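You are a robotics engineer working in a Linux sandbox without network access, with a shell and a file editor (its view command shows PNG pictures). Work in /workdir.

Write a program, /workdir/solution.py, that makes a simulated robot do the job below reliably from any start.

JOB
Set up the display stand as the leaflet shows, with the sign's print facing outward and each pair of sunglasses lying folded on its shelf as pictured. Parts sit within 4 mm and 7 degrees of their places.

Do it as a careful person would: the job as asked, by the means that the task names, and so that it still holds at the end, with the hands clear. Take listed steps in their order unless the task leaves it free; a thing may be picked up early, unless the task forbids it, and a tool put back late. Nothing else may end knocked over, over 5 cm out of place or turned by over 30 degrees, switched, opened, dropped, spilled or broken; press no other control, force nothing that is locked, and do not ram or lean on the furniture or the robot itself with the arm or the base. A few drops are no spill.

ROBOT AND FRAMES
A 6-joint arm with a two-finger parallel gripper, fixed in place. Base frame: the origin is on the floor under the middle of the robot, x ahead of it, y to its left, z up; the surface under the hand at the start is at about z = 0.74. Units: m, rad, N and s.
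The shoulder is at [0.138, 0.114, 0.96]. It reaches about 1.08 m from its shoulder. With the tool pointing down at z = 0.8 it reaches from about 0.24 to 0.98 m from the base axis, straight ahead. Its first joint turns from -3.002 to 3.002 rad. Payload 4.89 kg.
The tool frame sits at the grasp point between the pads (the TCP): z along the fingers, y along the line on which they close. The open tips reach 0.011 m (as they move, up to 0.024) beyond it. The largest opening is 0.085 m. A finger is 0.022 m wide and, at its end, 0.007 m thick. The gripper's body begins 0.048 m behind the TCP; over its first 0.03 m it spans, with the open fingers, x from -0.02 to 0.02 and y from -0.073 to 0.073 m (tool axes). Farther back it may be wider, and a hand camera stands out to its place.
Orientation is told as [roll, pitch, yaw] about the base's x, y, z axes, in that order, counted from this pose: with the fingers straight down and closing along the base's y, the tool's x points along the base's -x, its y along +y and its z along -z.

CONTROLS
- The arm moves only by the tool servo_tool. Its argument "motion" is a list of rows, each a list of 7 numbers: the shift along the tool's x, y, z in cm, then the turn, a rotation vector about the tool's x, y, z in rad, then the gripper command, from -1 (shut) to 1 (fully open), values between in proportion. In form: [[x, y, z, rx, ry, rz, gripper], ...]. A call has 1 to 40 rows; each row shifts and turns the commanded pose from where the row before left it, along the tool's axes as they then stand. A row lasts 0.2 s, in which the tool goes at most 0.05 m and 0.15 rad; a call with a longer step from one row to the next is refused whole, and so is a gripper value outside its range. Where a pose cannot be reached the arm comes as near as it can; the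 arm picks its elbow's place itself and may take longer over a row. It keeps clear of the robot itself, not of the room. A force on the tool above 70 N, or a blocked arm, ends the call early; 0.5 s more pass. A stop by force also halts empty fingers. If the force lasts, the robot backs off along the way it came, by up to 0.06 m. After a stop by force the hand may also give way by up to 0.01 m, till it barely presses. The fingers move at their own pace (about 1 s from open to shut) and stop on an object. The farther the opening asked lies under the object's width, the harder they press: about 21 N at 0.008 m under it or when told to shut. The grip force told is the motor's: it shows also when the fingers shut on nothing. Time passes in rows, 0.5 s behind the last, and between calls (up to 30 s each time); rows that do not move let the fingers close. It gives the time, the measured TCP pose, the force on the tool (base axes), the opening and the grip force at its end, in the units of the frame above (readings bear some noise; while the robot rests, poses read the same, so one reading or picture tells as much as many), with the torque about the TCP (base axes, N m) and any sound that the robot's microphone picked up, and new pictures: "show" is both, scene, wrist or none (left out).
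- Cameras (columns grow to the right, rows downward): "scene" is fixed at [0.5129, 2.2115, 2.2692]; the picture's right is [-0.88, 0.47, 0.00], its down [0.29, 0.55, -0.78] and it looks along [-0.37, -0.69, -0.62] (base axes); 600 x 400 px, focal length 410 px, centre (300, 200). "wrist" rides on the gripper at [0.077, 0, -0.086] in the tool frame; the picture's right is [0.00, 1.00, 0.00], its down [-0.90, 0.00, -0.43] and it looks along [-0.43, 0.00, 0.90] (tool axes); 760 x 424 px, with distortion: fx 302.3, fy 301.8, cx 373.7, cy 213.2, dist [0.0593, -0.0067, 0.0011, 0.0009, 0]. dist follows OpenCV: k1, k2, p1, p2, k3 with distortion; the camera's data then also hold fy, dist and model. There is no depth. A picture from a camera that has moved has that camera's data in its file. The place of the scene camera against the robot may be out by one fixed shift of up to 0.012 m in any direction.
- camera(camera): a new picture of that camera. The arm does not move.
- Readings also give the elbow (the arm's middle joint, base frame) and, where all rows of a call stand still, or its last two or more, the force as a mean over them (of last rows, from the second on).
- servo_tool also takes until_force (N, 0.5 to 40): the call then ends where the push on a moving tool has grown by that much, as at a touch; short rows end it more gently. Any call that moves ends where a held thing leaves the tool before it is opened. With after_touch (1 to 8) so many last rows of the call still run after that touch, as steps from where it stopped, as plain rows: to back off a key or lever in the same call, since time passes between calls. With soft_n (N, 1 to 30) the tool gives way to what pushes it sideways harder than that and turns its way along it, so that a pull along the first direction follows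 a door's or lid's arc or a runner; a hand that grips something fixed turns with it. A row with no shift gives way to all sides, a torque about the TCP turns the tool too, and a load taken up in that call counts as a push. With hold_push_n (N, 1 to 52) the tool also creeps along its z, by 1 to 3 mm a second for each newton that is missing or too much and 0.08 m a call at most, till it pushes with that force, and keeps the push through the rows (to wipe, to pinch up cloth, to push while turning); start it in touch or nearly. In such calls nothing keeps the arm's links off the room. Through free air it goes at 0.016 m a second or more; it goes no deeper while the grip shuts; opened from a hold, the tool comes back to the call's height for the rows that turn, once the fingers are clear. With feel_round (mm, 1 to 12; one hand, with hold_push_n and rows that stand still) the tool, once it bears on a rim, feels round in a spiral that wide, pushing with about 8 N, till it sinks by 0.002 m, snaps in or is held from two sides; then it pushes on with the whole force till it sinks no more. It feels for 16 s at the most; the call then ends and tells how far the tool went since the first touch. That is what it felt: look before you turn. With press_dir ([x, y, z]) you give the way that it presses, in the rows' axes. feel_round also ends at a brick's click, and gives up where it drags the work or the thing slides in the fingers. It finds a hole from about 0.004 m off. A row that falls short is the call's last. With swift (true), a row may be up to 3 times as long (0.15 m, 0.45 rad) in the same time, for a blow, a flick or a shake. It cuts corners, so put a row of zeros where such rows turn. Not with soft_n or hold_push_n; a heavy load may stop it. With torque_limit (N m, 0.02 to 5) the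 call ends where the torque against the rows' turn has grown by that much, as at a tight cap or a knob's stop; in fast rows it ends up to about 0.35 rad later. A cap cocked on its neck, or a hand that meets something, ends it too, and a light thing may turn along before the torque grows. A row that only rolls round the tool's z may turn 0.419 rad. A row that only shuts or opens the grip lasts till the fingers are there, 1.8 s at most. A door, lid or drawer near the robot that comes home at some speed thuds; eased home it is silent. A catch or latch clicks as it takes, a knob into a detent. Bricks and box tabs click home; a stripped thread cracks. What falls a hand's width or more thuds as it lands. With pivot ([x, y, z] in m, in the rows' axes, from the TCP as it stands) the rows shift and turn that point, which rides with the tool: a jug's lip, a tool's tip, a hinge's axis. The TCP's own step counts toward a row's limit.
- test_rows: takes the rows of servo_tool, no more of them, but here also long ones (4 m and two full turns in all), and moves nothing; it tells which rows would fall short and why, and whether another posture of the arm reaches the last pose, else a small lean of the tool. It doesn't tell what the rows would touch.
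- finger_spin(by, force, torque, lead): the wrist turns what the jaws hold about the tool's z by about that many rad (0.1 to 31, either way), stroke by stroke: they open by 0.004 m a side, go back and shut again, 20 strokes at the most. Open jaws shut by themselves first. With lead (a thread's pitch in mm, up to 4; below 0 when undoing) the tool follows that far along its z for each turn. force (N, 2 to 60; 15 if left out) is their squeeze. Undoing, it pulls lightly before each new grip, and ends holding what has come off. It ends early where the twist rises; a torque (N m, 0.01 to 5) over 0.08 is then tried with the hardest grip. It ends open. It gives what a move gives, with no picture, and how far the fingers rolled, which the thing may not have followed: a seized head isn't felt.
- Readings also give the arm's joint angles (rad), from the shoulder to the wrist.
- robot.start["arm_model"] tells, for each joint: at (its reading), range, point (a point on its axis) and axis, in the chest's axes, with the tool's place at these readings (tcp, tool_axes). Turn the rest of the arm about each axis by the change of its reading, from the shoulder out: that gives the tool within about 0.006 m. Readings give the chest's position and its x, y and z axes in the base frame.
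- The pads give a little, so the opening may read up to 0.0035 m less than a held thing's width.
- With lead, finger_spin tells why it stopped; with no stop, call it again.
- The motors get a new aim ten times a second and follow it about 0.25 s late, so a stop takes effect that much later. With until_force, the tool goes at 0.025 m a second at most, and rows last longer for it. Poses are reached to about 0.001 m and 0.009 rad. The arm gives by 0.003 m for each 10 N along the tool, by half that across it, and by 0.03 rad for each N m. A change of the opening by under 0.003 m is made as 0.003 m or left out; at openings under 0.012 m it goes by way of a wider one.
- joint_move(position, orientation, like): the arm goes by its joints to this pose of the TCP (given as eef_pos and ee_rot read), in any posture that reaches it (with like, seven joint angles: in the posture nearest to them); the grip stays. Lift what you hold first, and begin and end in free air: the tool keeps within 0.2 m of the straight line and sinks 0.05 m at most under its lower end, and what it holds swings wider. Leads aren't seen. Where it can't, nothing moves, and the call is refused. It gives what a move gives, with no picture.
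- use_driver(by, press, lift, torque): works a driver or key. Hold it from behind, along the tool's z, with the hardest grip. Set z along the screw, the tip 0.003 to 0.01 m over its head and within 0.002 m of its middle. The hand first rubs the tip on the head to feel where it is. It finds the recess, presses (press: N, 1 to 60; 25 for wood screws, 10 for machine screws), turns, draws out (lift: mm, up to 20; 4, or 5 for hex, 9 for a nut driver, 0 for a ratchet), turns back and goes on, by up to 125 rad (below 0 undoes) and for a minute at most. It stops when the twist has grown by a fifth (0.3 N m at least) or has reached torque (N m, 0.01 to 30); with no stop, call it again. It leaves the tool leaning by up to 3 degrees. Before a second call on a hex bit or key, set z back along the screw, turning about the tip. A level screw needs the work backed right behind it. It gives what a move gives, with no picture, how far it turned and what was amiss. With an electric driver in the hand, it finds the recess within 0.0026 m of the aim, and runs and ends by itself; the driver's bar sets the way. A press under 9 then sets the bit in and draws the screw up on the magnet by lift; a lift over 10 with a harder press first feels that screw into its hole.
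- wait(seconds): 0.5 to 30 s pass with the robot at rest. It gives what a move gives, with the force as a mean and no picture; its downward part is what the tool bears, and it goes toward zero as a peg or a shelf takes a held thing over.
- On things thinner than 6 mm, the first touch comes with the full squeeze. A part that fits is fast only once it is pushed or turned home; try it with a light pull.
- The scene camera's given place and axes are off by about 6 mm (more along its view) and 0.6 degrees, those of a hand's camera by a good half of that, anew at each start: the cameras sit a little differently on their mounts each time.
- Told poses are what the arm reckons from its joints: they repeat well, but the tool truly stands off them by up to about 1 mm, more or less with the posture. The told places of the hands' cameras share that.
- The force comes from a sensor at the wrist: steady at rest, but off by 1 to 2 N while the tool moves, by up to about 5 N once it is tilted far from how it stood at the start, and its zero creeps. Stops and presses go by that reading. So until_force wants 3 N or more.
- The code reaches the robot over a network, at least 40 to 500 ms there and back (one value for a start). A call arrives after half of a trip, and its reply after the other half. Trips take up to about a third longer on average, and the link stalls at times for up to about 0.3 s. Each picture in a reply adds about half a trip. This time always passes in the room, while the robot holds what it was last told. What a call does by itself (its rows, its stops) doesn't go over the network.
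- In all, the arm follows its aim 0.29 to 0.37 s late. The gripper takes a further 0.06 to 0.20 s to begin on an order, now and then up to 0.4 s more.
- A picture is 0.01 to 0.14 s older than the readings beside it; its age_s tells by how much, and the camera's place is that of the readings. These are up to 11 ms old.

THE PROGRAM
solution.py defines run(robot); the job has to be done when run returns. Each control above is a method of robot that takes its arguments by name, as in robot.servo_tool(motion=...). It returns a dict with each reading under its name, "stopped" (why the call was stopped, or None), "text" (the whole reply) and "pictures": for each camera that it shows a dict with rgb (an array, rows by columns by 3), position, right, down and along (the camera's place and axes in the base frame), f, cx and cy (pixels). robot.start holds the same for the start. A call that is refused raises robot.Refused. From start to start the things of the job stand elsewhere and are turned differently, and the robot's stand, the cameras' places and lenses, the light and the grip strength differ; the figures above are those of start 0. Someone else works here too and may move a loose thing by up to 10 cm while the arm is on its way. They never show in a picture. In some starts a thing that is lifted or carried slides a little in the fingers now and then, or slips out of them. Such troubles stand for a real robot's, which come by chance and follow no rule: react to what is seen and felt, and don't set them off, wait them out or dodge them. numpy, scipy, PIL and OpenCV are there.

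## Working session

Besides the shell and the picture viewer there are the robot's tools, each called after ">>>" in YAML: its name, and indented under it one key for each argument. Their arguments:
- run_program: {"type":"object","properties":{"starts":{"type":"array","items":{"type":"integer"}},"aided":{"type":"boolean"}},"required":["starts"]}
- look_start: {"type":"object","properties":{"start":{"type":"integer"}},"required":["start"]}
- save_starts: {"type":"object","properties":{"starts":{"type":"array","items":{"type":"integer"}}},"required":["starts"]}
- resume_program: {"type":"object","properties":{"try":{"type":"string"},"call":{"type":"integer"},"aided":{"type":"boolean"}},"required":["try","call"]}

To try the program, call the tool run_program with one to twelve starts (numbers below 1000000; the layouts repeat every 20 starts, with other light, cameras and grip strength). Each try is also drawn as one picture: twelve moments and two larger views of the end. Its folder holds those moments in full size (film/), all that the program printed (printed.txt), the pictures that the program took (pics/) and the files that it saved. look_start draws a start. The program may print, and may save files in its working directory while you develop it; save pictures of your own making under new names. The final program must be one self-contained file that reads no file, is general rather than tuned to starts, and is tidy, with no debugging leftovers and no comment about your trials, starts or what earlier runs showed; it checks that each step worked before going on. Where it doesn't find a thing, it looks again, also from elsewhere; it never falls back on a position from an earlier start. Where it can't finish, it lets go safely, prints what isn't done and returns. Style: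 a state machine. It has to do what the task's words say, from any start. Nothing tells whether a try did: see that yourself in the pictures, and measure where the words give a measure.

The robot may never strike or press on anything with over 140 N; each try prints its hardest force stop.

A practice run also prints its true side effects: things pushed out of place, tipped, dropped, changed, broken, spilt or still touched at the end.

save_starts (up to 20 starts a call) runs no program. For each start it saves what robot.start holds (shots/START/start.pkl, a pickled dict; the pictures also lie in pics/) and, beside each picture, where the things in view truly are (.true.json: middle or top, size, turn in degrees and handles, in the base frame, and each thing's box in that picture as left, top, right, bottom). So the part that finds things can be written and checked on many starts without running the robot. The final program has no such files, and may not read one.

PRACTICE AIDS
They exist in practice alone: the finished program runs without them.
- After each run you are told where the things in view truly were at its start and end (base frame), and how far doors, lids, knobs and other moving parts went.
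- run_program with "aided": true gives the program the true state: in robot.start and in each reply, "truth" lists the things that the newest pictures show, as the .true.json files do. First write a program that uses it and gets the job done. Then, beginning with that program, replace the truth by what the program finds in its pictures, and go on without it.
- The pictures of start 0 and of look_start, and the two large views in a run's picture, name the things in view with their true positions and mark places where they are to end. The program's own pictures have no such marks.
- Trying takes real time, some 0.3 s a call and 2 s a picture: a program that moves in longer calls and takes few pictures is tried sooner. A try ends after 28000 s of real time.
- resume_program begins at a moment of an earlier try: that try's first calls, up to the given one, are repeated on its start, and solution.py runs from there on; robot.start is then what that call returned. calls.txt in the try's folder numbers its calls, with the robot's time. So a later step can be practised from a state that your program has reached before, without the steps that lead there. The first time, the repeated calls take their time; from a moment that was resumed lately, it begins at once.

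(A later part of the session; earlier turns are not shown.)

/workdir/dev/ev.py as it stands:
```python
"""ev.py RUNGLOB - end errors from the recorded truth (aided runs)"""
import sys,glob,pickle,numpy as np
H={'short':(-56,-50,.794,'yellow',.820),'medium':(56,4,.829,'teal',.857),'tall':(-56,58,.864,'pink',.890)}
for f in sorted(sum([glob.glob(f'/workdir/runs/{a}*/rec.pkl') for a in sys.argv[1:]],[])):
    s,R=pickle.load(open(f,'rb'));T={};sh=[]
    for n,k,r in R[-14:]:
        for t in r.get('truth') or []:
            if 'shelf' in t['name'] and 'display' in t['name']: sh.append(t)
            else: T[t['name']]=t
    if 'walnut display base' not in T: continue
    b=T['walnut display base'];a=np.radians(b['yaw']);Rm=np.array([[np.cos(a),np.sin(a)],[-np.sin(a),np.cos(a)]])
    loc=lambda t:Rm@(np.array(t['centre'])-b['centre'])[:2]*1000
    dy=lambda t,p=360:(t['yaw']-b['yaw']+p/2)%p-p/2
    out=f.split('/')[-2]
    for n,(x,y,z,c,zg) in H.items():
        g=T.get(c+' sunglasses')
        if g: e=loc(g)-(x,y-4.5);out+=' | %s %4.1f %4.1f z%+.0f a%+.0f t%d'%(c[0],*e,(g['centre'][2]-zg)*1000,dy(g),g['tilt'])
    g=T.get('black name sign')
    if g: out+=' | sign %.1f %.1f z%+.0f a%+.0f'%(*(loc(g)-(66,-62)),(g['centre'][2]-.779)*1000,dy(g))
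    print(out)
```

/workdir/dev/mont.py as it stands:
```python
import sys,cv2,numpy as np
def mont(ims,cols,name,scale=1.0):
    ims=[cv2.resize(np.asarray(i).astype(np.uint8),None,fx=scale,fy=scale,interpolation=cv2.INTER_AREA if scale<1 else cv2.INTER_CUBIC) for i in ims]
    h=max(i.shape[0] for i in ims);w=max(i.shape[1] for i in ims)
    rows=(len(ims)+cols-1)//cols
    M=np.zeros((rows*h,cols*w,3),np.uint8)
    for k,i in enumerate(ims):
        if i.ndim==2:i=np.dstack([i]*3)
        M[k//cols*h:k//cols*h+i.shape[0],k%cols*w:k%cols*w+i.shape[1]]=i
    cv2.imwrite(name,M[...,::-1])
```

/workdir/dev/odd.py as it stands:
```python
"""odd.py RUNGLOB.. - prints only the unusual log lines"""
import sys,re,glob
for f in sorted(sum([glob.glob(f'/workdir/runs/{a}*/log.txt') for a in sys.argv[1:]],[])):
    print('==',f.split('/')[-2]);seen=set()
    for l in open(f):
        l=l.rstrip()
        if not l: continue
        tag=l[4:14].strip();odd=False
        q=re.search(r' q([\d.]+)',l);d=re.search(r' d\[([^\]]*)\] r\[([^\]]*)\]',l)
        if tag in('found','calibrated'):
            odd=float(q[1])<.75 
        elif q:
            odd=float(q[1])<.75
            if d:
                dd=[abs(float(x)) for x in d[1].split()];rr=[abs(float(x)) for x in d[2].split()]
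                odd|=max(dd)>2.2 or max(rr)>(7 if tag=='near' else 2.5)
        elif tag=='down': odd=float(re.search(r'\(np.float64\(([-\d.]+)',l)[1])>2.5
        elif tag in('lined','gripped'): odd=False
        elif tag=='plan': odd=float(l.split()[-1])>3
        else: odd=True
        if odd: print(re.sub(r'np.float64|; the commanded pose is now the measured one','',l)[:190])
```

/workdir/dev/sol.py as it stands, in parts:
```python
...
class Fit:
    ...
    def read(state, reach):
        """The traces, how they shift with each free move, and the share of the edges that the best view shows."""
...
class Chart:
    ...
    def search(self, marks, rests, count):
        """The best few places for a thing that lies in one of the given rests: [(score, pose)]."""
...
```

>>> run_program:
  starts: [200,202,203,206,208,211]
  aided: true

```text
start 200: the program ran to its end; ended at 861 s after 339 calls; force stops 0; side effects: none; picture: runs/065_start200/film.png
truly, at the start (base frame, m): walnut display base middle [0.514, -0.316, 0.754], turned 52.0 degrees; short brass post middle [0.736, -0.004, 0.77], turned -136.0 degrees; white display shelf middle [0.645, -0.09, 0.756], turned -136.0 degrees; yellow sunglasses middle [0.393, -0.578, 0.763], turned -131.0 degrees; medium brass post middle [0.793, -0.064, 0.787], turned -136.0 degrees; white display shelf middle [0.702, -0.151, 0.756], turned -136.0 degrees; teal sunglasses middle [0.332, -0.523, 0.765], turned -131.0 degrees; tall brass post middle [0.85, -0.125, 0.805], turned -136.0 degrees; white display shelf middle [0.76, -0.211, 0.756], turned -136.0 degrees; pink sunglasses middle [0.269, -0.468, 0.763], turned -131.0 degrees; black name sign middle [0.251, -0.615, 0.776],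 turned 139.0 degrees; post tray middle [0.724, -0.13, 0.751], turned -136.0 degrees
truly, at the end (base frame, m): walnut display base middle [0.513, -0.314, 0.754], turned 52.0 degrees; white display shelf middle [0.518, -0.389, 0.794], turned 52.0 degrees; yellow sunglasses middle [0.521, -0.393, 0.82], turned 52.0 degrees; white display shelf middle [0.544, -0.268, 0.829], turned 52.0 degrees; teal sunglasses middle [0.549, -0.271, 0.857], turned 52.0 degrees; tall brass post middle [0.433, -0.323, 0.808], turned -128.0 degrees; white display shelf middle [0.433, -0.323, 0.864], turned 52.0 degrees; pink sunglasses middle [0.437, -0.325, 0.89], turned 51.0 degrees; black name sign middle [0.603, -0.3, 0.779], turned 52.0 degrees; teal sunglasses inner arm middle [0.536, -0.27, 0.844], turned to -0.0 degrees (shut 0.0, open 86.0); pink sunglasses inner arm middle [0.427, -0.321, 0.879], turned to -0.0 degrees (shut 0.0, open 86.0); teal sunglasses outer arm middle [0.546, -0.259, 0.84], turned to -0.0 degrees (shut 0.0, open 86.0); yellow sunglasses inner arm middle [0.511, -0.39, 0.809], turned to -0.0 degrees (shut 0.0, open 86.0); yellow sunglasses outer arm middle [0.515, -0.385, 0.805], turned to 0.7 degrees (shut 0.0, open 86.0); post tray middle [0.724, -0.13, 0.751], turned -136.0 degrees; display leaflet middle [0.755, -0.533, 0.873], turned -132.0 degrees
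truly, parts that move: pink sunglasses inner arm turns from 0 (shut) to 86 (open) degrees: -0 at the start, -0 to 0.1 on the way, -0 at the end; teal sunglasses outer arm turns from 0 (shut) to 86 (open) degrees: -0 at the start, -0 to 3.7 on the way, -0 at the end; teal sunglasses inner arm turns from 0 (shut) to 86 (open) degrees: -0 at the start, -0 to 0.3 on the way, -0 at the end; yellow sunglasses outer arm turns from 0 (shut) to 86 (open) degrees: 0.7 at the start, 0.7 to 1.2 on the way, 0.7 at the end; pink sunglasses outer arm turns from 0 (shut) to 86 (open) degrees: 0.7 at the start, 0.7 to 0.7 on the way, 0.7 at the end; brown sample box right lid wing turns from 90 (shut) to 0 (open) degrees: 0 at the start, 0 to 0 on the way, 0 at the end; brown sample box right side turns from 90 (shut) to 0 (open) degrees: 0 at the start, 0 to 0 on the way, 0 at the end; yellow sunglasses inner arm turns from 0 (shut) to 86 (open) degrees: -0 at the start, -0 to 0.1 on the way, -0 at the end

start 202: the program ran to its end; ended at 527 s after 231 calls; force stops 0; side effects: none; picture: runs/065_start202/film.png
truly, at the start (base frame, m): walnut display base middle [0.503, -0.185, 0.754], turned 14.0 degrees; white display shelf middle [0.631, 0.042, 0.756], turned -157.0 degrees; yellow sunglasses middle [0.376, -0.458, 0.763], turned -134.0 degrees; medium brass post middle [0.788, 0.068, 0.787], turned -135.0 degrees; white display shelf middle [0.699, -0.021, 0.756], turned -135.0 degrees; teal sunglasses middle [0.318, -0.4, 0.765], turned -134.0 degrees; tall brass post middle [0.846, 0.009, 0.805], turned -135.0 degrees; white display shelf middle [0.758, -0.079, 0.756], turned -135.0 degrees; pink sunglasses middle [0.258, -0.342, 0.763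], turned -134.0 degrees; black name sign middle [0.232, -0.487, 0.776], turned 136.0 degrees; pink sunglasses inner arm middle [0.267, -0.346, 0.752], turned to -0.0 degrees (shut 0.0, open 86.0); pink sunglasses outer arm middle [0.262, -0.351, 0.748], turned to 0.7 degrees (shut 0.0, open 86.0); teal sunglasses inner arm middle [0.33, -0.402, 0.752], turned to -0.0 degrees (shut 0.0, open 86.0); teal sunglasses outer arm middle [0.319, -0.412, 0.748], turned to -0.0 degrees (shut 0.0, open 86.0); sample tray middle [0.297, -0.421, 0.749], turned -134.0 degrees; yellow sunglasses inner arm middle [0.386, -0.462, 0.752], turned to -0.0 degrees (shut 0.0, open 86.0)
truly, at the end (base frame, m): walnut display base middle [0.503, -0.184, 0.754], turned 14.0 degrees; white display shelf middle [0.461, -0.246, 0.794], turned -166.0 degrees; yellow sunglasses middle [0.463, -0.251, 0.82], turned 14.0 degrees; white display shelf middle [0.556, -0.167, 0.829], turned -165.0 degrees; teal sunglasses middle [0.558, -0.171, 0.857], turned 14.0 degrees; white display shelf middle [0.435, -0.142, 0.864], turned -166.0 degrees; pink sunglasses middle [0.438, -0.146, 0.89], turned 14.0 degrees; black name sign middle [0.582, -0.229, 0.779], turned 14.0 degrees; pink sunglasses inner arm middle [0.432, -0.137, 0.879], turned to -0.0 degrees (shut 0.0, open 86.0); pink sunglasses outer arm middle [0.438, -0.136, 0.875], turned to 0.7 degrees (shut 0.0, open 86.0); teal sunglasses inner arm middle [0.548, -0.163, 0.844], turned to -0.0 degrees (shut 0.0, open 86.0); teal sunglasses outer arm middle [0.563, -0.16, 0.84], turned to -0.0 degrees (shut 0.0, open 86.0); yellow sunglasses inner arm middle [0.457, -0.242, 0.809], turned to -0.0 degrees (shut 0.0, open 86.0); yellow sunglasses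 outer arm middle [0.464, -0.241, 0.805], turned to 0.7 degrees (shut 0.0, open 86.0); post tray middle [0.721, 0.001, 0.751], turned -135.0 degrees; display leaflet middle [0.698, -0.418, 0.873], turned -144.0 degrees
truly, parts that move: pink sunglasses inner arm turns from 0 (shut) to 86 (open) degrees: -0 at the start, -0 to 0.1 on the way, -0 at the end; pink sunglasses outer arm turns from 0 (shut) to 86 (open) degrees: 0.7 at the start, 0.1 to 1.1 on the way, 0.7 at the end; teal sunglasses inner arm turns from 0 (shut) to 86 (open) degrees: -0 at the start, -0 to 0.3 on the way, -0 at the end; teal sunglasses outer arm turns from 0 (shut) to 86 (open) degrees: -0 at the start, -0 to 0.3 on the way, -0 at the end; yellow sunglasses inner arm turns from 0 (shut) to 86 (open) degrees: -0 at the start, -0 to 0.1 on the way, -0 at the end; yellow sunglasses outer arm turns from 0 (shut) to 86 (open) degrees: 0.7 at the start, 0.2 to 1.1 on the way, 0.7 at the end; brown sample box right lid wing turns from 90 (shut) to 0 (open) degrees: 0 at the start, 0 to 0 on the way, 0 at the end; brown sample box right side turns from 90 (shut) to 0 (open) degrees: 0 at the start, 0 to 0 on the way, 0 at the end

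start 203: the program ran to its end; ended at 495 s after 229 calls; force stops 0; side effects: none; picture: runs/065_start203/film.png
truly, at the start (base frame, m): walnut display base middle [0.447, 0.128, 0.754], turned -119.0 degrees; white display shelf middle [0.375, 0.407, 0.756], turned -96.0 degrees; yellow sunglasses middle [0.534, -0.155, 0.763], turned -98.0 degrees; medium brass post middle [0.472, 0.523, 0.787], turned -96.0 degrees; white display shelf middle [0.458, 0.398, 0.756], turned -96.0 degrees; teal sunglasses middle [0.453, -0.143, 0.765], turned -98.0 degrees; tall brass post middle [0.554, 0.513, 0.805], turned -96.0 degrees; white display shelf middle [0.54, 0.389, 0.756], turned -96.0 degrees; pink sunglasses middle [0.37, -0.131, 0.763], turned -98.0 degrees; black name sign middle [0.435, -0.264, 0.776], turned 172.0 degrees; teal sunglasses inner arm middle [0.464, -0.137, 0.752], turned to -0.0 degrees (shut 0.0, open 86.0); teal sunglasses outer arm middle [0.461, -0.152, 0.748], turned to -0.0 degrees (shut 0.0, open 86.0); pink sunglasses inner arm middle [0.38, -0.129, 0.752], turned to -0.0 degrees (shut 0.0, open 86.0); sample tray middle [0.448, -0.172, 0.749], turned -98.0 degrees; yellow sunglasses outer arm middle [0.543, -0.159, 0.748], turned to 0.7 degrees (shut 0.0, open 86.0); display leaflet middle [0.749, 0.071, 0.873], turned -97.0 degrees
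truly, at the end (base frame, m): walnut display base middle [0.446, 0.128, 0.754], turned -120.0 degrees; white display shelf middle [0.431, 0.202, 0.794], turned -120.0 degrees; yellow sunglasses middle [0.427, 0.204, 0.82], turned -120.0 degrees; white display shelf middle [0.423, 0.078, 0.829], turned -119.0 degrees; teal sunglasses middle [0.419, 0.08, 0.857], turned -119.0 degrees; tall brass post middle [0.524, 0.148, 0.808], turned -119.0 degrees; white display shelf middle [0.525, 0.148, 0.864], turned -119.0 degrees; pink sunglasses middle [0.52, 0.151, 0.89], turned -119.0 degrees; black name sign middle [0.36, 0.102, 0.779], turned -120.0 degrees; pink sunglasses inner arm middle [0.531, 0.149, 0.879], turned to -0.0 degrees (shut 0.0, open 86.0); pink sunglasses outer arm middle [0.527, 0.143, 0.875], turned to 0.7 degrees (shut 0.0, open 86.0); teal sunglasses inner arm middle [0.431, 0.081, 0.844], turned to -0.0 degrees (shut 0.0, open 86.0); teal sunglasses outer arm middle [0.423, 0.068, 0.84], turned to -0.0 degrees (shut 0.0, open 86.0); yellow sunglasses inner arm middle [0.437, 0.202, 0.809], turned to -0.0 degrees (shut 0.0, open 86.0); display leaflet middle [0.749, 0.071, 0.873], turned -97.0 degrees; post tray middle [0.461, 0.428, 0.751], turned -96.0 degrees
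truly, parts that move: teal sunglasses inner arm turns from 0 (shut) to 86 (open) degrees: -0 at the start, -0 to 0.3 on the way, -0 at the end; teal sunglasses outer arm turns from 0 (shut) to 86 (open) degrees: -0 at the start, -0 to 0.3 on the way, -0 at the end; pink sunglasses inner arm turns from 0 (shut) to 86 (open) degrees: -0 at the start, -0 to 0.1 on the way, -0 at the end; yellow sunglasses outer arm turns from 0 (shut) to 86 (open) degrees: 0.7 at the start, 0.6 to 1.1 on the way, 0.7 at the end; yellow sunglasses inner arm turns from 0 (shut) to 86 (open) degrees: -0 at the start, -0 to -0 on the way, -0 at the end; pink sunglasses outer arm turns from 0 (shut) to 86 (open) degrees: 0.7 at the start, 0.7 to 0.7 on the way, 0.7 at the end

start 206: the program ran to its end; ended at 490 s after 230 calls; force stops 0; side effects: none; picture: runs/065_start206/film.png
truly, at the start (base frame, m): walnut display base middle [0.417, -0.448, 0.754], turned -47.0 degrees; white display shelf middle [0.573, -0.165, 0.756], turned -135.0 degrees; yellow sunglasses middle [0.315, -0.662, 0.763], turned -126.0 degrees; medium brass post middle [0.72, -0.136, 0.787], turned -135.0 degrees; white display shelf middle [0.631, -0.224, 0.756], turned -135.0 degrees; teal sunglasses middle [0.249, -0.613, 0.765], turned -126.0 degrees; tall brass post middle [0.778, -0.196, 0.805], turned -135.0 degrees; white display shelf middle [0.689, -0.283, 0.756], turned -135.0 degrees; pink sunglasses middle [0.181, -0.564, 0.763], turned -126.0 degrees; black name sign middle [0.176, -0.711, 0.776], turned 144.0 degrees; post tray middle [0.652, -0.203, 0.751], turned -135.0 degrees
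truly, at the end (base frame, m): walnut display base middle [0.417, -0.448, 0.754], turned -47.0 degrees; white display shelf middle [0.342, -0.441, 0.794], turned 132.0 degrees; yellow sunglasses middle [0.339, -0.444, 0.82], turned -48.0 degrees; white display shelf middle [0.458, -0.486, 0.829], turned 133.0 degrees; teal sunglasses middle [0.453, -0.49, 0.857], turned -47.0 degrees; white display shelf middle [0.422, -0.368, 0.864], turned 132.0 degrees; pink sunglasses middle [0.419, -0.372, 0.89], turned -48.0 degrees; black name sign middle [0.416, -0.539, 0.779], turned -47.0 degrees; pink sunglasses inner arm middle [0.424, -0.362, 0.879], turned to -0.0 degrees (shut 0.0, open 86.0); pink sunglasses outer arm middle [0.428, -0.367, 0.875], turned to 0.6 degrees (shut 0.0, open 86.0); teal sunglasses inner arm middle [0.455, -0.478, 0.844], turned to -0.0 degrees (shut 0.0, open 86.0); teal sunglasses outer arm middle [0.466, -0.489, 0.84], turned to -0.0 degrees (shut 0.0, open 86.0); yellow sunglasses inner arm middle [0.345, -0.435, 0.809], turned to -0.0 degrees (shut 0.0, open 86.0); yellow sunglasses outer arm middle [0.349, -0.44, 0.805], turned to 0.7 degrees (shut 0.0, open 86.0); display leaflet middle [0.669, -0.595, 0.873], turned -139.0 degrees; post tray middle [0.652, -0.203, 0.751], turned -136.0 degrees
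truly, parts that move: pink sunglasses outer arm turns from 0 (shut) to 86 (open) degrees: 0.7 at the start, -0 to 1 on the way, 0.6 at the end; teal sunglasses outer arm turns from 0 (shut) to 86 (open) degrees: -0 at the start, -0 to 0.4 on the way, -0 at the end; teal sunglasses inner arm turns from 0 (shut) to 86 (open) degrees: -0 at the start, -0 to 0.4 on the way, -0 at the end; yellow sunglasses inner arm turns from 0 (shut) to 86 (open) degrees: -0 at the start, -0 to 0.1 on the way, -0 at the end; yellow sunglasses outer arm turns from 0 (shut) to 86 (open) degrees: 0.7 at the start, 0.1 to 1.1 on the way, 0.7 at the end; pink sunglasses inner arm turns from 0 (shut) to 86 (open) degrees: -0 at the start, -0 to 0.1 on the way, -0 at the end

start 208: the program ran to its end; ended at 496 s after 229 calls; force stops 0; side effects: none; picture: runs/065_start208/film.png
truly, at the start (base frame, m): walnut display base middle [0.425, -0.319, 0.754], turned 52.0 degrees; white display shelf middle [0.58, -0.095, 0.756], turned -140.0 degrees; yellow sunglasses middle [0.298, -0.594, 0.763], turned -134.0 degrees; medium brass post middle [0.729, -0.077, 0.787], turned -140.0 degrees; white display shelf middle [0.595, -0.175, 0.756], turned -134.0 degrees; teal sunglasses middle [0.24, -0.537, 0.765], turned -134.0 degrees; tall brass post middle [0.783, -0.14, 0.805], turned -140.0 degrees; white display shelf middle [0.688, -0.221, 0.756], turned -140.0 degrees; pink sunglasses middle [0.18, -0.478, 0.763], turned -134.0 degrees; black name sign middle [0.154, -0.624, 0.776], turned 136.0 degrees; teal sunglasses inner arm middle [0.252, -0.538, 0.752], turned to -0.0 degrees (shut 0.0, open 86.0); teal sunglasses outer arm middle [0.241, -0.549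, 0.748], turned to -0.0 degrees (shut 0.0, open 86.0); sample tray middle [0.219, -0.558, 0.749], turned -134.0 degrees; yellow sunglasses inner arm middle [0.308, -0.599, 0.752], turned to -0.0 degrees (shut 0.0, open 86.0); post tray middle [0.657, -0.138, 0.751], turned -140.0 degrees
truly, at the end (base frame, m): walnut display base middle [0.425, -0.318, 0.754], turned 52.0 degrees; white display shelf middle [0.345, -0.327, 0.864], turned 53.0 degrees; yellow sunglasses middle [0.434, -0.396, 0.82], turned 52.0 degrees; white display shelf middle [0.456, -0.272, 0.829], turned 52.0 degrees; teal sunglasses middle [0.46, -0.274, 0.857], turned 52.0 degrees; white display shelf middle [0.43, -0.393, 0.794], turned 52.0 degrees; pink sunglasses middle [0.348, -0.328, 0.89], turned 52.0 degrees; black name sign middle [0.515, -0.304, 0.779], turned 53.0 degrees; teal sunglasses inner arm middle [0.447, -0.274, 0.844], turned to -0.0 degrees (shut 0.0, open 86.0); pink sunglasses inner arm middle [0.338, -0.325, 0.879], turned to -0.0 degrees (shut 0.0, open 86.0); teal sunglasses outer arm middle [0.457, -0.262, 0.84], turned to -0.0 degrees (shut 0.0, open 86.0); yellow sunglasses inner arm middle [0.424, -0.392, 0.809], turned to -0.0 degrees (shut 0.0, open 86.0); yellow sunglasses outer arm middle [0.428, -0.387, 0.805], turned to 0.7 degrees (shut 0.0, open 86.0); post tray middle [0.657, -0.138, 0.751], turned -140.0 degrees; display leaflet middle [0.636, -0.593, 0.873], turned -133.0 degrees
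truly, parts that move: teal sunglasses inner arm turns from 0 (shut) to 86 (open) degrees: -0 at the start, -0 to 0.3 on the way, -0 at the end; teal sunglasses outer arm turns from 0 (shut) to 86 (open) degrees: -0 at the start, -0 to 0.3 on the way, -0 at the end; yellow sunglasses inner arm turns from 0 (shut) to 86 (open) degrees: -0 at the start, -0 to 0.1 on the way, -0 at the end; pink sunglasses inner arm turns from 0 (shut) to 86 (open) degrees: -0 at the start, -0 to 0.1 on the way, -0 at the end; pink sunglasses outer arm turns from 0 (shut) to 86 (open) degrees: 0.7 at the start, 0.7 to 0.7 on the way, 0.7 at the end; yellow sunglasses outer arm turns from 0 (shut) to 86 (open) degrees: 0.7 at the start, 0.2 to 1.1 on the way, 0.7 at the end

start 211: the program ran to its end; ended at 523 s after 230 calls; force stops 0; side effects: none; picture: runs/065_start211/film.png
truly, at the start (base frame, m): walnut display base middle [0.524, -0.307, 0.754], turned 28.0 degrees; short brass post middle [0.768, 0.021, 0.77], turned -137.0 degrees; white display shelf middle [0.677, -0.064, 0.756], turned -137.0 degrees; yellow sunglasses middle [0.405, -0.577, 0.763], turned -139.0 degrees; medium brass post middle [0.825, -0.04, 0.787], turned -137.0 degrees; white display shelf middle [0.733, -0.125, 0.756], turned -137.0 degrees; teal sunglasses middle [0.351, -0.515, 0.765], turned -139.0 degrees; tall brass post middle [0.881, -0.101, 0.805], turned -137.0 degrees; white display shelf middle [0.79, -0.186, 0.756], turned -137.0 degrees; pink sunglasses middle [0.296, -0.451, 0.763], turned -139.0 degrees; black name sign middle [0.259, -0.595, 0.776], turned 131.0 degrees; display leaflet middle [0.754, -0.498, 0.873], turned -130.0 degrees; post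 tray middle [0.755, -0.105, 0.751], turned -137.0 degrees
truly, at the end (base frame, m): walnut display base middle [0.524, -0.306, 0.754], turned 28.0 degrees; white display shelf middle [0.498, -0.377, 0.794], turned -152.0 degrees; yellow sunglasses middle [0.5, -0.381, 0.82], turned 28.0 degrees; white display shelf middle [0.571, -0.277, 0.829], turned -152.0 degrees; teal sunglasses middle [0.574, -0.28, 0.857], turned 28.0 degrees; tall brass post middle [0.447, -0.282, 0.808], turned -152.0 degrees; white display shelf middle [0.447, -0.282, 0.864], turned -152.0 degrees; pink sunglasses middle [0.449, -0.285, 0.89], turned 28.0 degrees; black name sign middle [0.611, -0.33, 0.779], turned 28.0 degrees; pink sunglasses inner arm middle [0.441, -0.278, 0.879], turned to -0.0 degrees (shut 0.0, open 86.0); teal sunglasses inner arm middle [0.562, -0.275, 0.844], turned to -0.0 degrees (shut 0.0, open 86.0); teal sunglasses outer arm middle [0.576, -0.268, 0.84], turned to -0.0 degrees (shut 0.0, open 86.0); yellow sunglasses inner arm middle [0.493, -0.373, 0.809], turned to -0.0 degrees (shut 0.0, open 86.0); yellow sunglasses outer arm middle [0.498, -0.371, 0.805], turned to 0.7 degrees (shut 0.0, open 86.0); display leaflet middle [0.754, -0.498, 0.873], turned -130.0 degrees; post tray middle [0.755, -0.105, 0.751], turned -137.0 degrees
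truly, parts that move: pink sunglasses outer arm turns from 0 (shut) to 86 (open) degrees: 0.7 at the start, 0.7 to 0.7 on the way, 0.7 at the end; teal sunglasses outer arm turns from 0 (shut) to 86 (open) degrees: -0 at the start, -0 to 0.3 on the way, -0 at the end; teal sunglasses inner arm turns from 0 (shut) to 86 (open) degrees: -0 at the start, -0 to 0.3 on the way, -0 at the end; yellow sunglasses outer arm turns from 0 (shut) to 86 (open) degrees: 0.7 at the start, 0.4 to 1.1 on the way, 0.7 at the end; pink sunglasses inner arm turns from 0 (shut) to 86 (open) degrees: -0 at the start, -0 to 0.1 on the way, -0 at the end; yellow sunglasses inner arm turns from 0 (shut) to 86 (open) degrees: -0 at the start, -0 to 0.1 on the way, -0 at the end
```

```bash
cd /workdir && ls runs | tail -6; python3 dev/odd.py 065 | grep -v "leaflet\|tray q\| tr q" | cut -c1-150; python3 dev/ev.py 065; cat runs/065*/printed.txt
```

```text
065_start200
065_start202
065_start203
065_start206
065_start208
065_start211
== 065_start200
  3 base?      base     q0.99 s0.70 d[-0.3  3.  -0.4] r[-0.2 -0.1  0.3] E[ 2.8 -2.5 -0.4] 0 t0
 27 found      yellow su q0.60 s1.00 at [ 0.3929 -0.5784  0.761 ] yaw -130.0 E[ 0.4  0.5 -1.9] 1 t1 merit 0.49 slant 7
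 27 found      short pos q0.56 s0.64 at [ 0.7362 -0.004   0.7702] yaw -136.4 merit 0.62 slant 0
 59 held       medium po q0.73 s0.46 d[ 1.1 -0.5  0.6] r[-0.3  1.  -0.1] E[ 0.7 -1.  -1.3] -0 t0
120 found      sh-medium q0.72 s1.00 at [ 0.7019 -0.1505  0.7574] yaw 43.5 E[0.2 0.4 1.4] -1 t0 merit 0.63 slant 0
120 found      sh-tall p q0.61 s1.00 at [ 0.7596 -0.2114  0.7599] yaw -136.5 E[0.5 0.6 3.8] -1 t0 merit 0.51 slant 10
156 placed     sh-medium q0.82 s1.00 d[-0.3 -0.4  3.5] r[-0.   0.5 -0.6] E[-0.7 -0.8  1.8] -1 t0
166 stand      base     q0.68 s0.62 d[0.3 0.2 0.2] r[0.  0.  0.1] E[0.2 0.6 0.3] 0 t0
166 found      sh-medium q0.68 s1.00 at [ 0.5439 -0.2673  0.8306] yaw 51.6 E[0.5 0.6 1.6] -0 t0 merit 0.68 slant 0
181 down       sh-medium ((2.7), [0.4, 0.1, 1.1], True)
182 down       sh-medium ((2.6), [0.0, -0.2, 1.3], True)
185 placed     sh-medium q0.71 s1.00 d[0.3 0.3 3.6] r[-0.2 -0.4 -0.1] E[1.2 0.5 1.9] 0 t0
195 stand      base     q0.68 s0.63 d[-0.2 -0.3  0.2] r[0.  0.  0.1] E[0.2 0.5 0.3] 0 t0
195 found      sh-medium q0.67 s1.00 at [ 0.5439 -0.2673  0.8305] yaw 52.1 E[0.5 0.5 1.5] 0 t0 merit 0.67 slant 0
210 down       sh-medium ((2.6), [-0.2, -0.1, 1.3], True)
211 down       sh-medium ((2.6), [-0.4, -0.2, 1.1], True)
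214 placed     sh-medium q0.71 s1.00 d[0.6 0.3 3.4] r[ 0.1 -0.3 -0.4] E[1.  0.6 1.6] -0 t0
224 stand      base     q0.68 s0.62 d[0.1 0.1 0.1] r[0.  0.  0.2] E[0.1 0.7 0.1] 0 t0
224 found      sh-medium q0.70 s1.00 at [ 0.544  -0.2672  0.8302] yaw 51.9 E[0.6 0.5 1.2] -0 t0 merit 0.70 slant 0
229 near       sh-tall p q0.71 s1.00 d[-0.5  0.3 -4. ] r[ 0.  0. -0.] E[ 0.7 -0.9  0.5] -1 t0
239 found      sh-tall p q0.66 s1.00 at [ 0.7591 -0.2108  0.7575] yaw -136.3 E[ 0.5 -0.8  1.5] -0 t0 merit 0.53 slant 2
242 near       sh-tall p q0.59 s0.75 d[-0.2 -0.1 -0.4] r[ 0.2  1.6 -0.4] E[ 0.7 -0.8  1. ] -1 t0
244 near       sh-tall p q0.60 s1.00 d[ 0.   0.  -0.6] r[0.  0.  0.1] E[ 0.7 -0.8  0.5] -1 t0
246 between    sh-tall p q0.61 s1.00 d[ 0.1 -0.1 -0. ] r[ 0.  -0.   0.1] E[ 0.7 -0.7  0.4] -1 t0
252 stand      base     q0.72 s0.17 d[-0.8  0.8  0.1] r[0.  0.  0.1] E[0.2 1.8 0.2] 0 t0
257 placed     sh-tall p q0.82 s1.00 d[0.8 0.3 2.4] r[-0.2 -0.1  0.2] E[0.7 0.7 1.6] 0 t0
276 placed     yellow su q0.84 s1.00 d[-1.9 -0.2 -2.8] r[ 3.9  1.3 -0.3] E[-0.2  0.3 -1.3] -0 t1
289 held       teal sung q0.88 s0.62 d[ 0.4 -2.7 -0.1] r[5.8 0.1 1.1] E[-0.   1.3  0.3] -1 t2
311 found      pink sung q0.66 s1.00 at [ 0.2688 -0.4677  0.7613] yaw -130.7 E[-0.1 -0.4 -1.7] 0 t1 merit 0.52 slant 0
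316 near       pink sung q0.74 s1.00 d[-1.3 -0.2  2.7] r[-0. -0. -0.] E[ 0.1  0.2 -0.8] -0 t1
318 between    pink sung q0.73 s1.00 d[-0.1 -0.1 -0.1] r[ 0.   0.  -0.1] E[ 0.2  0.1 -0.8] -0 t1
322 held       pink sung q0.88 s0.67 d[-0.1 -0.1 -1.1] r[ 2.6 -2.3 -0.3] E[-0.8  0.   0.3] -1 t1
329 placed     pink sung q0.72 s1.00 d[-0.2 -0.6 -3.7] r[ 4.4 -0.4 -0.7] E[-0.   0.6 -2.3] 0 t1
338 final      sh-medium q0.82 s0.54 d[-0.3  0.5  2.9] r[ 0.  -0.  -0.1] E[0.1 0.9 1.2] 0 t0
338 final      sh-tall p q0.85 s0.57 d[0.8 0.6 2.4] r[-0.2 -0.1  0.2] E[0.6 1.1 1.4] 0 t0
338 final      yellow su q0.70 s1.00 d[-2.3 -0.9 -2.9] r[ 4.   1.3 -0.1] E[-0.6  0.6 -0.8] 0 t1
338 final      pink sung q0.68 s1.00 d[ 0.  -0.6 -3.7] r[ 4.4 -0.4 -1. ] E[-0.3  0.7 -2.4] 0 t1
== 065_start202
  3 base?      base     q0.98 s1.00 d[-0.3  3.4 -3.2] r[ 0.1 -0.1 -2.4] E[ 0.6  0.7 -3.2] -0 t0
 48 placed     short pos q0.70 s0.68 d[ 0.2 -0.2  1.5] r[0.5 0.4 0.1] E[-0.3  0.1  1.3] 0 t0
104 held       sign     q0.70 s0.67 d[0.1 0.3 3.3] r[-0.1  2.1 -0.2] E[-0.6 -0.3  3.5] -0 t1
104   wide     sign     q1.00 s0.73 d[0.2 0.3 6.3] r[-0.  -0.7 -0.1] E[-0.7 -0.2  0.6] -0 t1
123 held       sh-short  q0.96 s0.71 d[0.  0.3 2.6] r[0.1 0.3 0.1] E[ 0.  -0.4 -0.7] -0 t0
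125 held       sh-short  q0.98 s0.71 d[0.1 0.3 2.6] r[0.  0.2 0.1] E[-0.2  0.1 -0.1] 0 t0
== 065_start203
  3 base?      base     q0.98 s0.89 d[-3.5  0.4 -1.7] r[ 0.4 -0.2  0.8] E[-2.7 -2.5 -1.7] -0 t0
 32 near       short pos q0.72 s0.68 d[-0.   0.   0.7] r[0. 0. 0.] E[0.5 0.4 1.6] -0 t0
103 held       sign     q0.70 s0.67 d[-0.2  0.1  2.4] r[0.1 1.5 0.3] E[0.  0.1 2.8] -1 t0
103   wide     sign     q1.00 s0.72 d[-0.1  0.1  4.8] r[-0.  -1.   0.1] E[0.1 0.  0.4] -1 t0
160 stand      base     q0.70 s0.16 d[1. 0. 0.] r[0.  0.  0.4] E[-1.   1.1  0.9] 1 t0
== 065_start206
== 065_start208
  3 base?      base     q0.99 s1.00 d[-0.9 -1.5 -3.6] r[-0.2 -0.1  0. ] E[-1.2  2.5 -3.6] 0 t0
212 held       pink sung q0.90 s0.75 d[-0.   0.1  0. ] r[ 2.6 -1.  -0.4] E[0.8 0.4 1.2] 0 t1
== 065_start211
  3 base?      base     q1.00 s1.00 d[ 3.7 -0.8 -3.6] r[-0.1  0.2  0.6] E[ 0.3  0.1 -3.6] 1 t0
 84 touch      tall post q1.00 s0.56 d[-1.   0.   5.7] r[-0.1 -0.8  0.1] E[ 0.2  0.2 -1.3] 0 t1
106 touch      sign     q0.74 s0.63 d[ 0.2  0.  -0.2] r[-0.  0.  0.] E[ 0.6 -0.5 -0.5] -0 t1
133 near       sh-medium q1.00 s0.74 d[ 0.8 -0.7 -2.5] r[2.7 2.3 0.1] E[ 0.2 -1.1 -2.4] 0 t0
065_start200 | y -1.3 -0.4 z+0 a+0 t1 | t  0.0 -1.4 z+0 a+0 t0 | p  0.5 -0.4 z+0 a-1 t1 | sign 0.4 -0.3 z+0 a+0
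065_start202 | y  1.0 -0.8 z+0 a+0 t1 | t  0.5 -0.2 z+0 a+0 t0 | p  2.1 -0.9 z+0 a+0 t1 | sign -0.2 -0.8 z+0 a+0
065_start203 | y -0.3  0.0 z+0 a+0 t1 | t -0.9  1.1 z+0 a+1 t0 | p -0.9 -0.9 z+0 a+1 t1 | sign -0.5 0.5 z+0 a+0
065_start206 | y -0.1  0.2 z+0 a-1 t1 | t -0.7 -1.8 z+0 a+0 t0 | p  1.8 -0.2 z+0 a-1 t1 | sign -0.1 -0.8 z+0 a+0
065_start208 | y  0.1 -0.6 z+0 a+0 t1 | t  0.2  0.0 z+0 a+0 t0 | p  0.7  1.0 z+0 a+0 t1 | sign 0.4 -0.3 z+0 a+1
065_start211 | y -0.4 -0.5 z+0 a+0 t1 | t  0.4 -0.0 z+0 a+0 t0 | p -0.4  0.3 z+0 a+0 t1 | sign -0.5 -0.0 z+0 a+0
```

```bash
cd /workdir; cp -r src src_v065; cp dev/sol.py dev/sol_new.py; R=$(ls dev/sv | sed 's/.pkl//'); A=$(echo "$R" | awk 'NR%2==0'); B=$(echo "$R" | awk 'NR%2==1'); export OMP_NUM_THREADS=1 OPENBLAS_NUM_THREADS=1; python3 dev/sb.py dev/sol_new.py $A > dev/new_a.txt 2>&1 & python3 dev/sb.py dev/sol_new.py $B > dev/new_b.txt 2>&1; wait; cat dev/new_a.txt dev/new_b.txt | grep -E "MISS|BAD|rel|peak|rror"; cat dev/new_?.txt | wc -l
```

```text
Still running in the background as job /tmp/bash_jobs.1000/73b064247533 (pid 11038).
```

```bash
cd /workdir && cat dev/loc.py dev/state.py; ls dev/states | wc -l; ls dev/states | tr '\n' ' '
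```

```text
"""loc.py STATE.. - runs the current search and plan on a saved seek; draws the fit"""
import sys,os,pickle,time,numpy as np,cv2
from replay import overlay
from mont import mont
import types
S=types.ModuleType('S')
exec(open('/workdir/dev/sol.py').read()+open('/workdir/dev/harness.py').read()+open('/workdir/dev/resume.py').read(),S.__dict__)
np.set_printoptions(suppress=True,precision=3)
class R: pass
def load(name):
    st=pickle.load(open(f'/workdir/dev/states/{name}.pkl','rb'))
    r=R();r.start=st['pics'][-1];job=S.Job(r);S.restore(job,st)
    views=[S.View(job.arm.camera,p) for p in st['pics']]
    T={}
    for p in st['pics']:
        for t in p.get('truth') or []: T[t['name'],tuple(np.round(t['centre'],2))]=t
    S.REC[:]=[('',{},{'truth':list(T.values())})]
    return job,views,st
if __name__=='__main__':
    ims=[]
    for name in sys.argv[1:]:
        job,views,st=load(name);part=job.part;S.LOG.clear()
        spot=np.array([*part.pose[:2,3],S.BASE_TOP]);part.put(None);job.tries["seek",part]+=1;job.tries["approach",part]+=1;job.tries["bring",part]+=1;t=time.time()
        if os.environ.get('V'):
            rl=job.refit_loose
            def show(p,v,pose=None,share=1):
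                f=rl(p,v,pose,share)
                if pose is not None: print('   fit',f.pose[:3,3],'up',f.pose[2,:3],'q%.2f s%.2f'%(f.quality,f.shown),S.truth_error(p,f.pose))
                return f
            job.refit_loose=show
            se=S.Chart.__dict__.get("se0") or S.Chart.search; S.Chart.se0=se
            def search(c,*a):
                r=se(c,*a);print('  search',[(round(s,2),p[:3,3].round(3).tolist()) for s,p in r]);return r
            S.Chart.search=search
        job.take_stock(S.Chart(views,spot,0.16,3*S.MM))
        print(name,part.name,'%.0fs'%(time.time()-t),' | '.join(l[14:] for l in S.LOG if 'found' in l) or 'NOT FOUND')
        if part.pose is not None:
            t=time.time();c,g,_=job.plan(part,part.pose);print('    plan %.1f'%c,g and (g.lands,g.opening,'tilt %.0f'%(180-S.slant(part.pose@g.pose)/S.DEG)),'%.1fs'%(time.time()-t))
            for v in views[1::2]:
                u=v.project(part.pose[:3,3]);sc=1.8
                im=overlay(S,part.way(part.pose).edges,part.pose,v,[],sc);im=cv2.copyMakeBorder(im,200,200,200,200,0);x,y=np.clip((u*sc).astype(int),0,[int(760*sc),int(424*sc)])
                ims.append(im[y+40:y+360,x+40:x+360].copy())
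    if ims: mont(ims[:18],6,'/workdir/dev/a.png')
"""state.py RUN - saves the job's state at each LOST of a run to dev/states/RUN_call.pkl (with the views of the seek that follows)"""
import sys,os,pickle,importlib.util,numpy as np
from replay import Fake
def dump(run,only):
    sp=importlib.util.spec_from_file_location('S',f'/workdir/runs/{run}/solution.py');S=importlib.util.module_from_spec(sp);sp.loader.exec_module(S)
    start,REC=pickle.load(open(f'/workdir/runs/{run}/rec.pkl','rb'))[:2]
    job=S.Job(S.Tap(Fake(start,REC)));lost=S.Job.seek
    def hook(self):
        n=len(S.REC)
        if only and n>max(only): raise StopIteration
        if only and n not in only: return lost(self)
        things=[self.base,self.leaflet]+self.trays+self.parts+getattr(self,'skipped',[])
        pics=[r for _,k,r in REC[n:n+14] if 'show' in k][:4]
        st=dict(mount=self.arm.camera.mount,cast=self.arm.camera.cast,clearings=self.clearings,part=self.part.name,
            things={t.name:(t.last if t is self.part else t.pose,t.holder is self.base) for t in things},skipped=[p.name for p in getattr(self,'skipped',[])],pics=pics,command=self.arm.command)
        pickle.dump(st,open(f'/workdir/dev/states/{run}_{n}.pkl','wb'));print(run,n,self.part.name,flush=True)
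        if only and n==max(only): raise StopIteration
        return lost(self)
    S.Job.seek=hook
    try: job.run()
    except StopIteration: pass
os.makedirs('/workdir/dev/states',exist_ok=True)
for r in sys.argv[1:]: dump(r.split(':')[0],[int(x) for x in r.split(':')[1].split(',')] if ':' in r else None)
51
017_start1_178.pkl 017_start1_224.pkl 017_start1_289.pkl 017_start1_331.pkl 017_start1_373.pkl 017_start1_41.pkl 017_start1_411.pkl 017_start1_86.pkl 023_start12_130.pkl 023_start12_172.pkl 023_start12_200.pkl 023_start12_260.pkl 023_start12_310.pkl 023_start12_348.pkl 023_start12_386.pkl 023_start15_180.pkl 023_start15_271.pkl 023_start15_313.pkl 023_start4_125.pkl 023_start4_206.pkl 023_start4_237.pkl 023_start4_293.pkl 023_start4_362.pkl 024_start22_160.pkl 036_start39_128.pkl 036_start39_260.pkl 036_start39_287.pkl 036_start45_156.pkl 036_start45_180.pkl 036_start45_268.pkl 036_start47_265.pkl 040_start41_222.pkl 040_start41_83.pkl 040_start43_203.pkl 040_start43_325.pkl 040_start43_354.pkl 040_start49_86.pkl 043_start50_350.pkl 043_start51_196.pkl 043_start51_420.pkl 043_start52_221.pkl 043_start52_62.pkl 043_start52_75.pkl 043_start54_41.pkl 043_start56_341.pkl lp_036_start45.pkl lp_040_start40.pkl lp_040_start41.pkl lp_040_start42.pkl lp_040_start43.pkl lp_040_start49.pkl 
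```

```bash
cd /workdir && cat /tmp/bash_jobs.1000/73b064247533/stdout; python3 - <<'E'
import re,numpy as np
def rd(p):
    d={}
    for f in 'ab':
        for l in open(f'/workdir/dev/{p}_{f}.txt'):
            if '|' in l and 'MISS' not in l:
                s=l.split()[0];v=[int(m) if m else np.nan for m in [ (re.search(r' (\d+)',x[2:] if i else x[7:]) or [0,0])[1] for i,x in enumerate(l.split('|'))]]
                d[s]=v
    return d
o,n=rd('old'),rd('new');k=[s for s in o if s in n]
O,N=np.array([o[s] for s in k]),np.array([n[s] for s in k])
print(len(k));print('old mean',np.nanmean(O,0).round());print('new mean',np.nanmean(N,0).round());print('old min',np.nanmin(O,0));print('new min',np.nanmin(N,0));print('worst drop',np.nanmin(N-O,0))
E
export OMP_NUM_THREADS=1 OPENBLAS_NUM_THREADS=1
S=$(ls dev/states | grep -v "^lp_" | sed 's/.pkl//')
sed "s#/workdir/dev/sol.py#/workdir/dev/sol_old.py#; s#/workdir/dev/a.png#/workdir/dev/b.png#" dev/loc.py > dev/loc_old.py
sed -i "s#views=\[S.View(job.arm.camera,p) for p in st\['pics'\]\]#views=[S.View(job.arm.camera,p) for p in st['pics']];cast=job.arm.camera.cast;job.arm.camera.balance(views);job.arm.camera.cast=cast#" dev/loc.py
python3 dev/loc_old.py $S > dev/loc_old.txt 2>&1 & python3 dev/loc.py $S > dev/loc_new.txt 2>&1; wait; echo done
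```

```text
peak 494
 200 sh 62|me 91|ta 75|si 64|sh MISS|sh MISS|sh MISS|ye 46|te 75|pi MISS|poT 38|saT 40|le 89 81s
peak 536
71
63
old mean [81. 94. 78. 77. 86. 84. 81. 71. 80. 87. 76. 83. 88.]
new mean [81. 94. 78. 77. 84. 82. 79. 71. 80. 87. 76. 83. 94.]
old min [62 69 53 65 71 64 64 56 53 77 62 67 76]
new min [62 69 53 65 71 62 62 56 53 77 62 67 86]
worst drop [ -2   0   0  -1 -13 -21 -18   0   0   0   0   0  -1]
done
```

```bash
cd /workdir; python3 - <<'E'
def rd(p):
    return {l.split()[0]:l for f in 'ab' for l in open(f'/workdir/dev/{p}_{f}.txt') if '|' in l}
o,n=rd('old'),rd('new')
for s in o:
    if 'MISS' in o[s]: continue
    a,b=([int(x.split()[1]) for x in d[s].split('|')[4:7]] for d in (o,n))
    if abs(sum(a)-sum(b))>14: print(s,a,b)
E
paste -d'\n' <(grep -v "^    plan" dev/loc_old.txt | sed -E 's/ at \[[^]]*\]//; s/ yaw [-0-9.]+//') <(grep -v "^    plan" dev/loc_new.txt| sed -E 's/ at \[[^]]*\]//; s/ yaw [-0-9.]+//') | python3 -c "
import sys,re
L=sys.stdin.read().split('\n')
for a,b in zip(L[::2],L[1::2]):
    f=lambda l:(re.findall(r'merit ([\d.]+) slant (\d+)',l))
    x,y=f(a),f(b)
    if len(x)!=len(y) or any(abs(float(p[0])-float(q[0]))>.04 or abs(int(p[1])-int(q[1]))>8 for p,q in zip(x,y)): print(a[:200]);print(b[:200]);print()
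"; grep -c "NOT FOUND" dev/loc_old.txt dev/loc_new.txt; wc -l dev/loc_???.txt
```

```text
26 [84, 83, 80] [71, 62, 62]
51 [86, 81, 82] [78, 76, 75]
1097 [84, 82, 79] [78, 77, 75]
17 [86, 84, 79] [81, 79, 74]
35 [77, 72, 70] [83, 79, 76]
42 [71, 64, 64] [79, 79, 76]
48 [86, 86, 85] [81, 76, 71]
52 [87, 86, 81] [77, 76, 72]
58 [86, 84, 82] [79, 78, 78]
017_start1_289 shelf for the short post 2s  sh-short  q0.96 s1.00 E[0.2 0.3 0.4] -0 t0 merit 0.85 slant 0
017_start1_289 shelf for the short post 4s  sh-short  q0.96 s1.00 E[0.2 0.3 0.4] -0 t0 merit 0.74 slant 0

017_start1_331 shelf for the tall post 3s  sh-tall p q0.87 s1.00 E[-1.2  1.4  0.1] 0 t12 merit 0.77 slant 12
017_start1_331 shelf for the tall post 3s  sh-tall p q0.87 s1.00 E[ 1.2 -1.3  0.2] 0 t12 merit 0.73 slant 12

017_start1_86 medium post 2s  medium po q0.96 s1.00 E[ 1.4  0.7 -0.2] 8 t90 merit 0.71 slant 90
017_start1_86 medium post 2s  medium po q0.96 s1.00 E[ 1.4  0.7 -0.2] 8 t90 merit 0.77 slant 90

023_start12_130 shelf for the short post 3s  sh-short  q0.91 s1.00 E[-0.  -0.4 -0.3] -0 t180 merit 0.78 slant 180
023_start12_130 shelf for the short post 3s  sh-short  q0.90 s1.00 E[-0.  -0.4 -0.3] -0 t180 merit 0.71 slant 180

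023_start12_200 shelf for the medium post 3s  sh-medium q0.88 s1.00 E[ 0.3 -0.6 -0.1] 0 t0 merit 0.75 slant 0
023_start12_200 shelf for the medium post 4s  sh-medium q0.88 s1.00 E[ 0.3 -0.6 -0.1] 0 t0 merit 0.69 slant 0

040_start43_203 medium post 5s  medium po q0.82 s1.00 E[-0.3  0.4 -0.2] 0 t75 merit 0.66 slant 74
040_start43_203 medium post 5s  medium po q0.81 s1.00 E[0.4 0.3 0.2] 1 t75 merit 0.66 slant 105

043_start52_62 medium post 6s  sh-short  q0.77 s1.00 E[ 0.3 -0.7 -0. ] -0 t0 merit 0.72 slant 0 |  sh-tall p q0.65 s1.00 at [ 0.688 -0.085  0.77 ] yaw 44.9 E[-0.8  0.5 -7.3] -0 t163 merit 0.60 slant 1
043_start52_62 medium post 6s  sh-short  q0.77 s1.00 E[ 0.3 -0.7 -0. ] -0 t0 merit 0.65 slant 0 |  sh-tall p q0.65 s1.00 at [ 0.688 -0.085  0.77 ] yaw 44.9 E[-0.8  0.5 -7.3] -0 t163 merit 0.57 slant 1

043_start52_75 shelf for the tall post 6s  sh-tall p q0.94 s1.00 E[-0.6 -0.4 -0.2] -0 t163 merit 0.84 slant 164
043_start52_75 shelf for the tall post 8s  sh-tall p q0.91 s1.00 E[-0.6 -0.7 -0.6] -0 t163 merit 0.79 slant 163

043_start54_41 short post 4s  short pos q0.68 s1.00 E[ 0.4  1.7 -0.8] 1 t90 merit 0.46 slant 91
043_start54_41 short post 4s  short pos q0.70 s1.00 E[0.3 5.5 2.5] 1 t90 merit 0.54 slant 78

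dev/loc_old.txt:1
dev/loc_new.txt:1
   89 dev/loc_new.txt
   89 dev/loc_old.txt
  178 total
```

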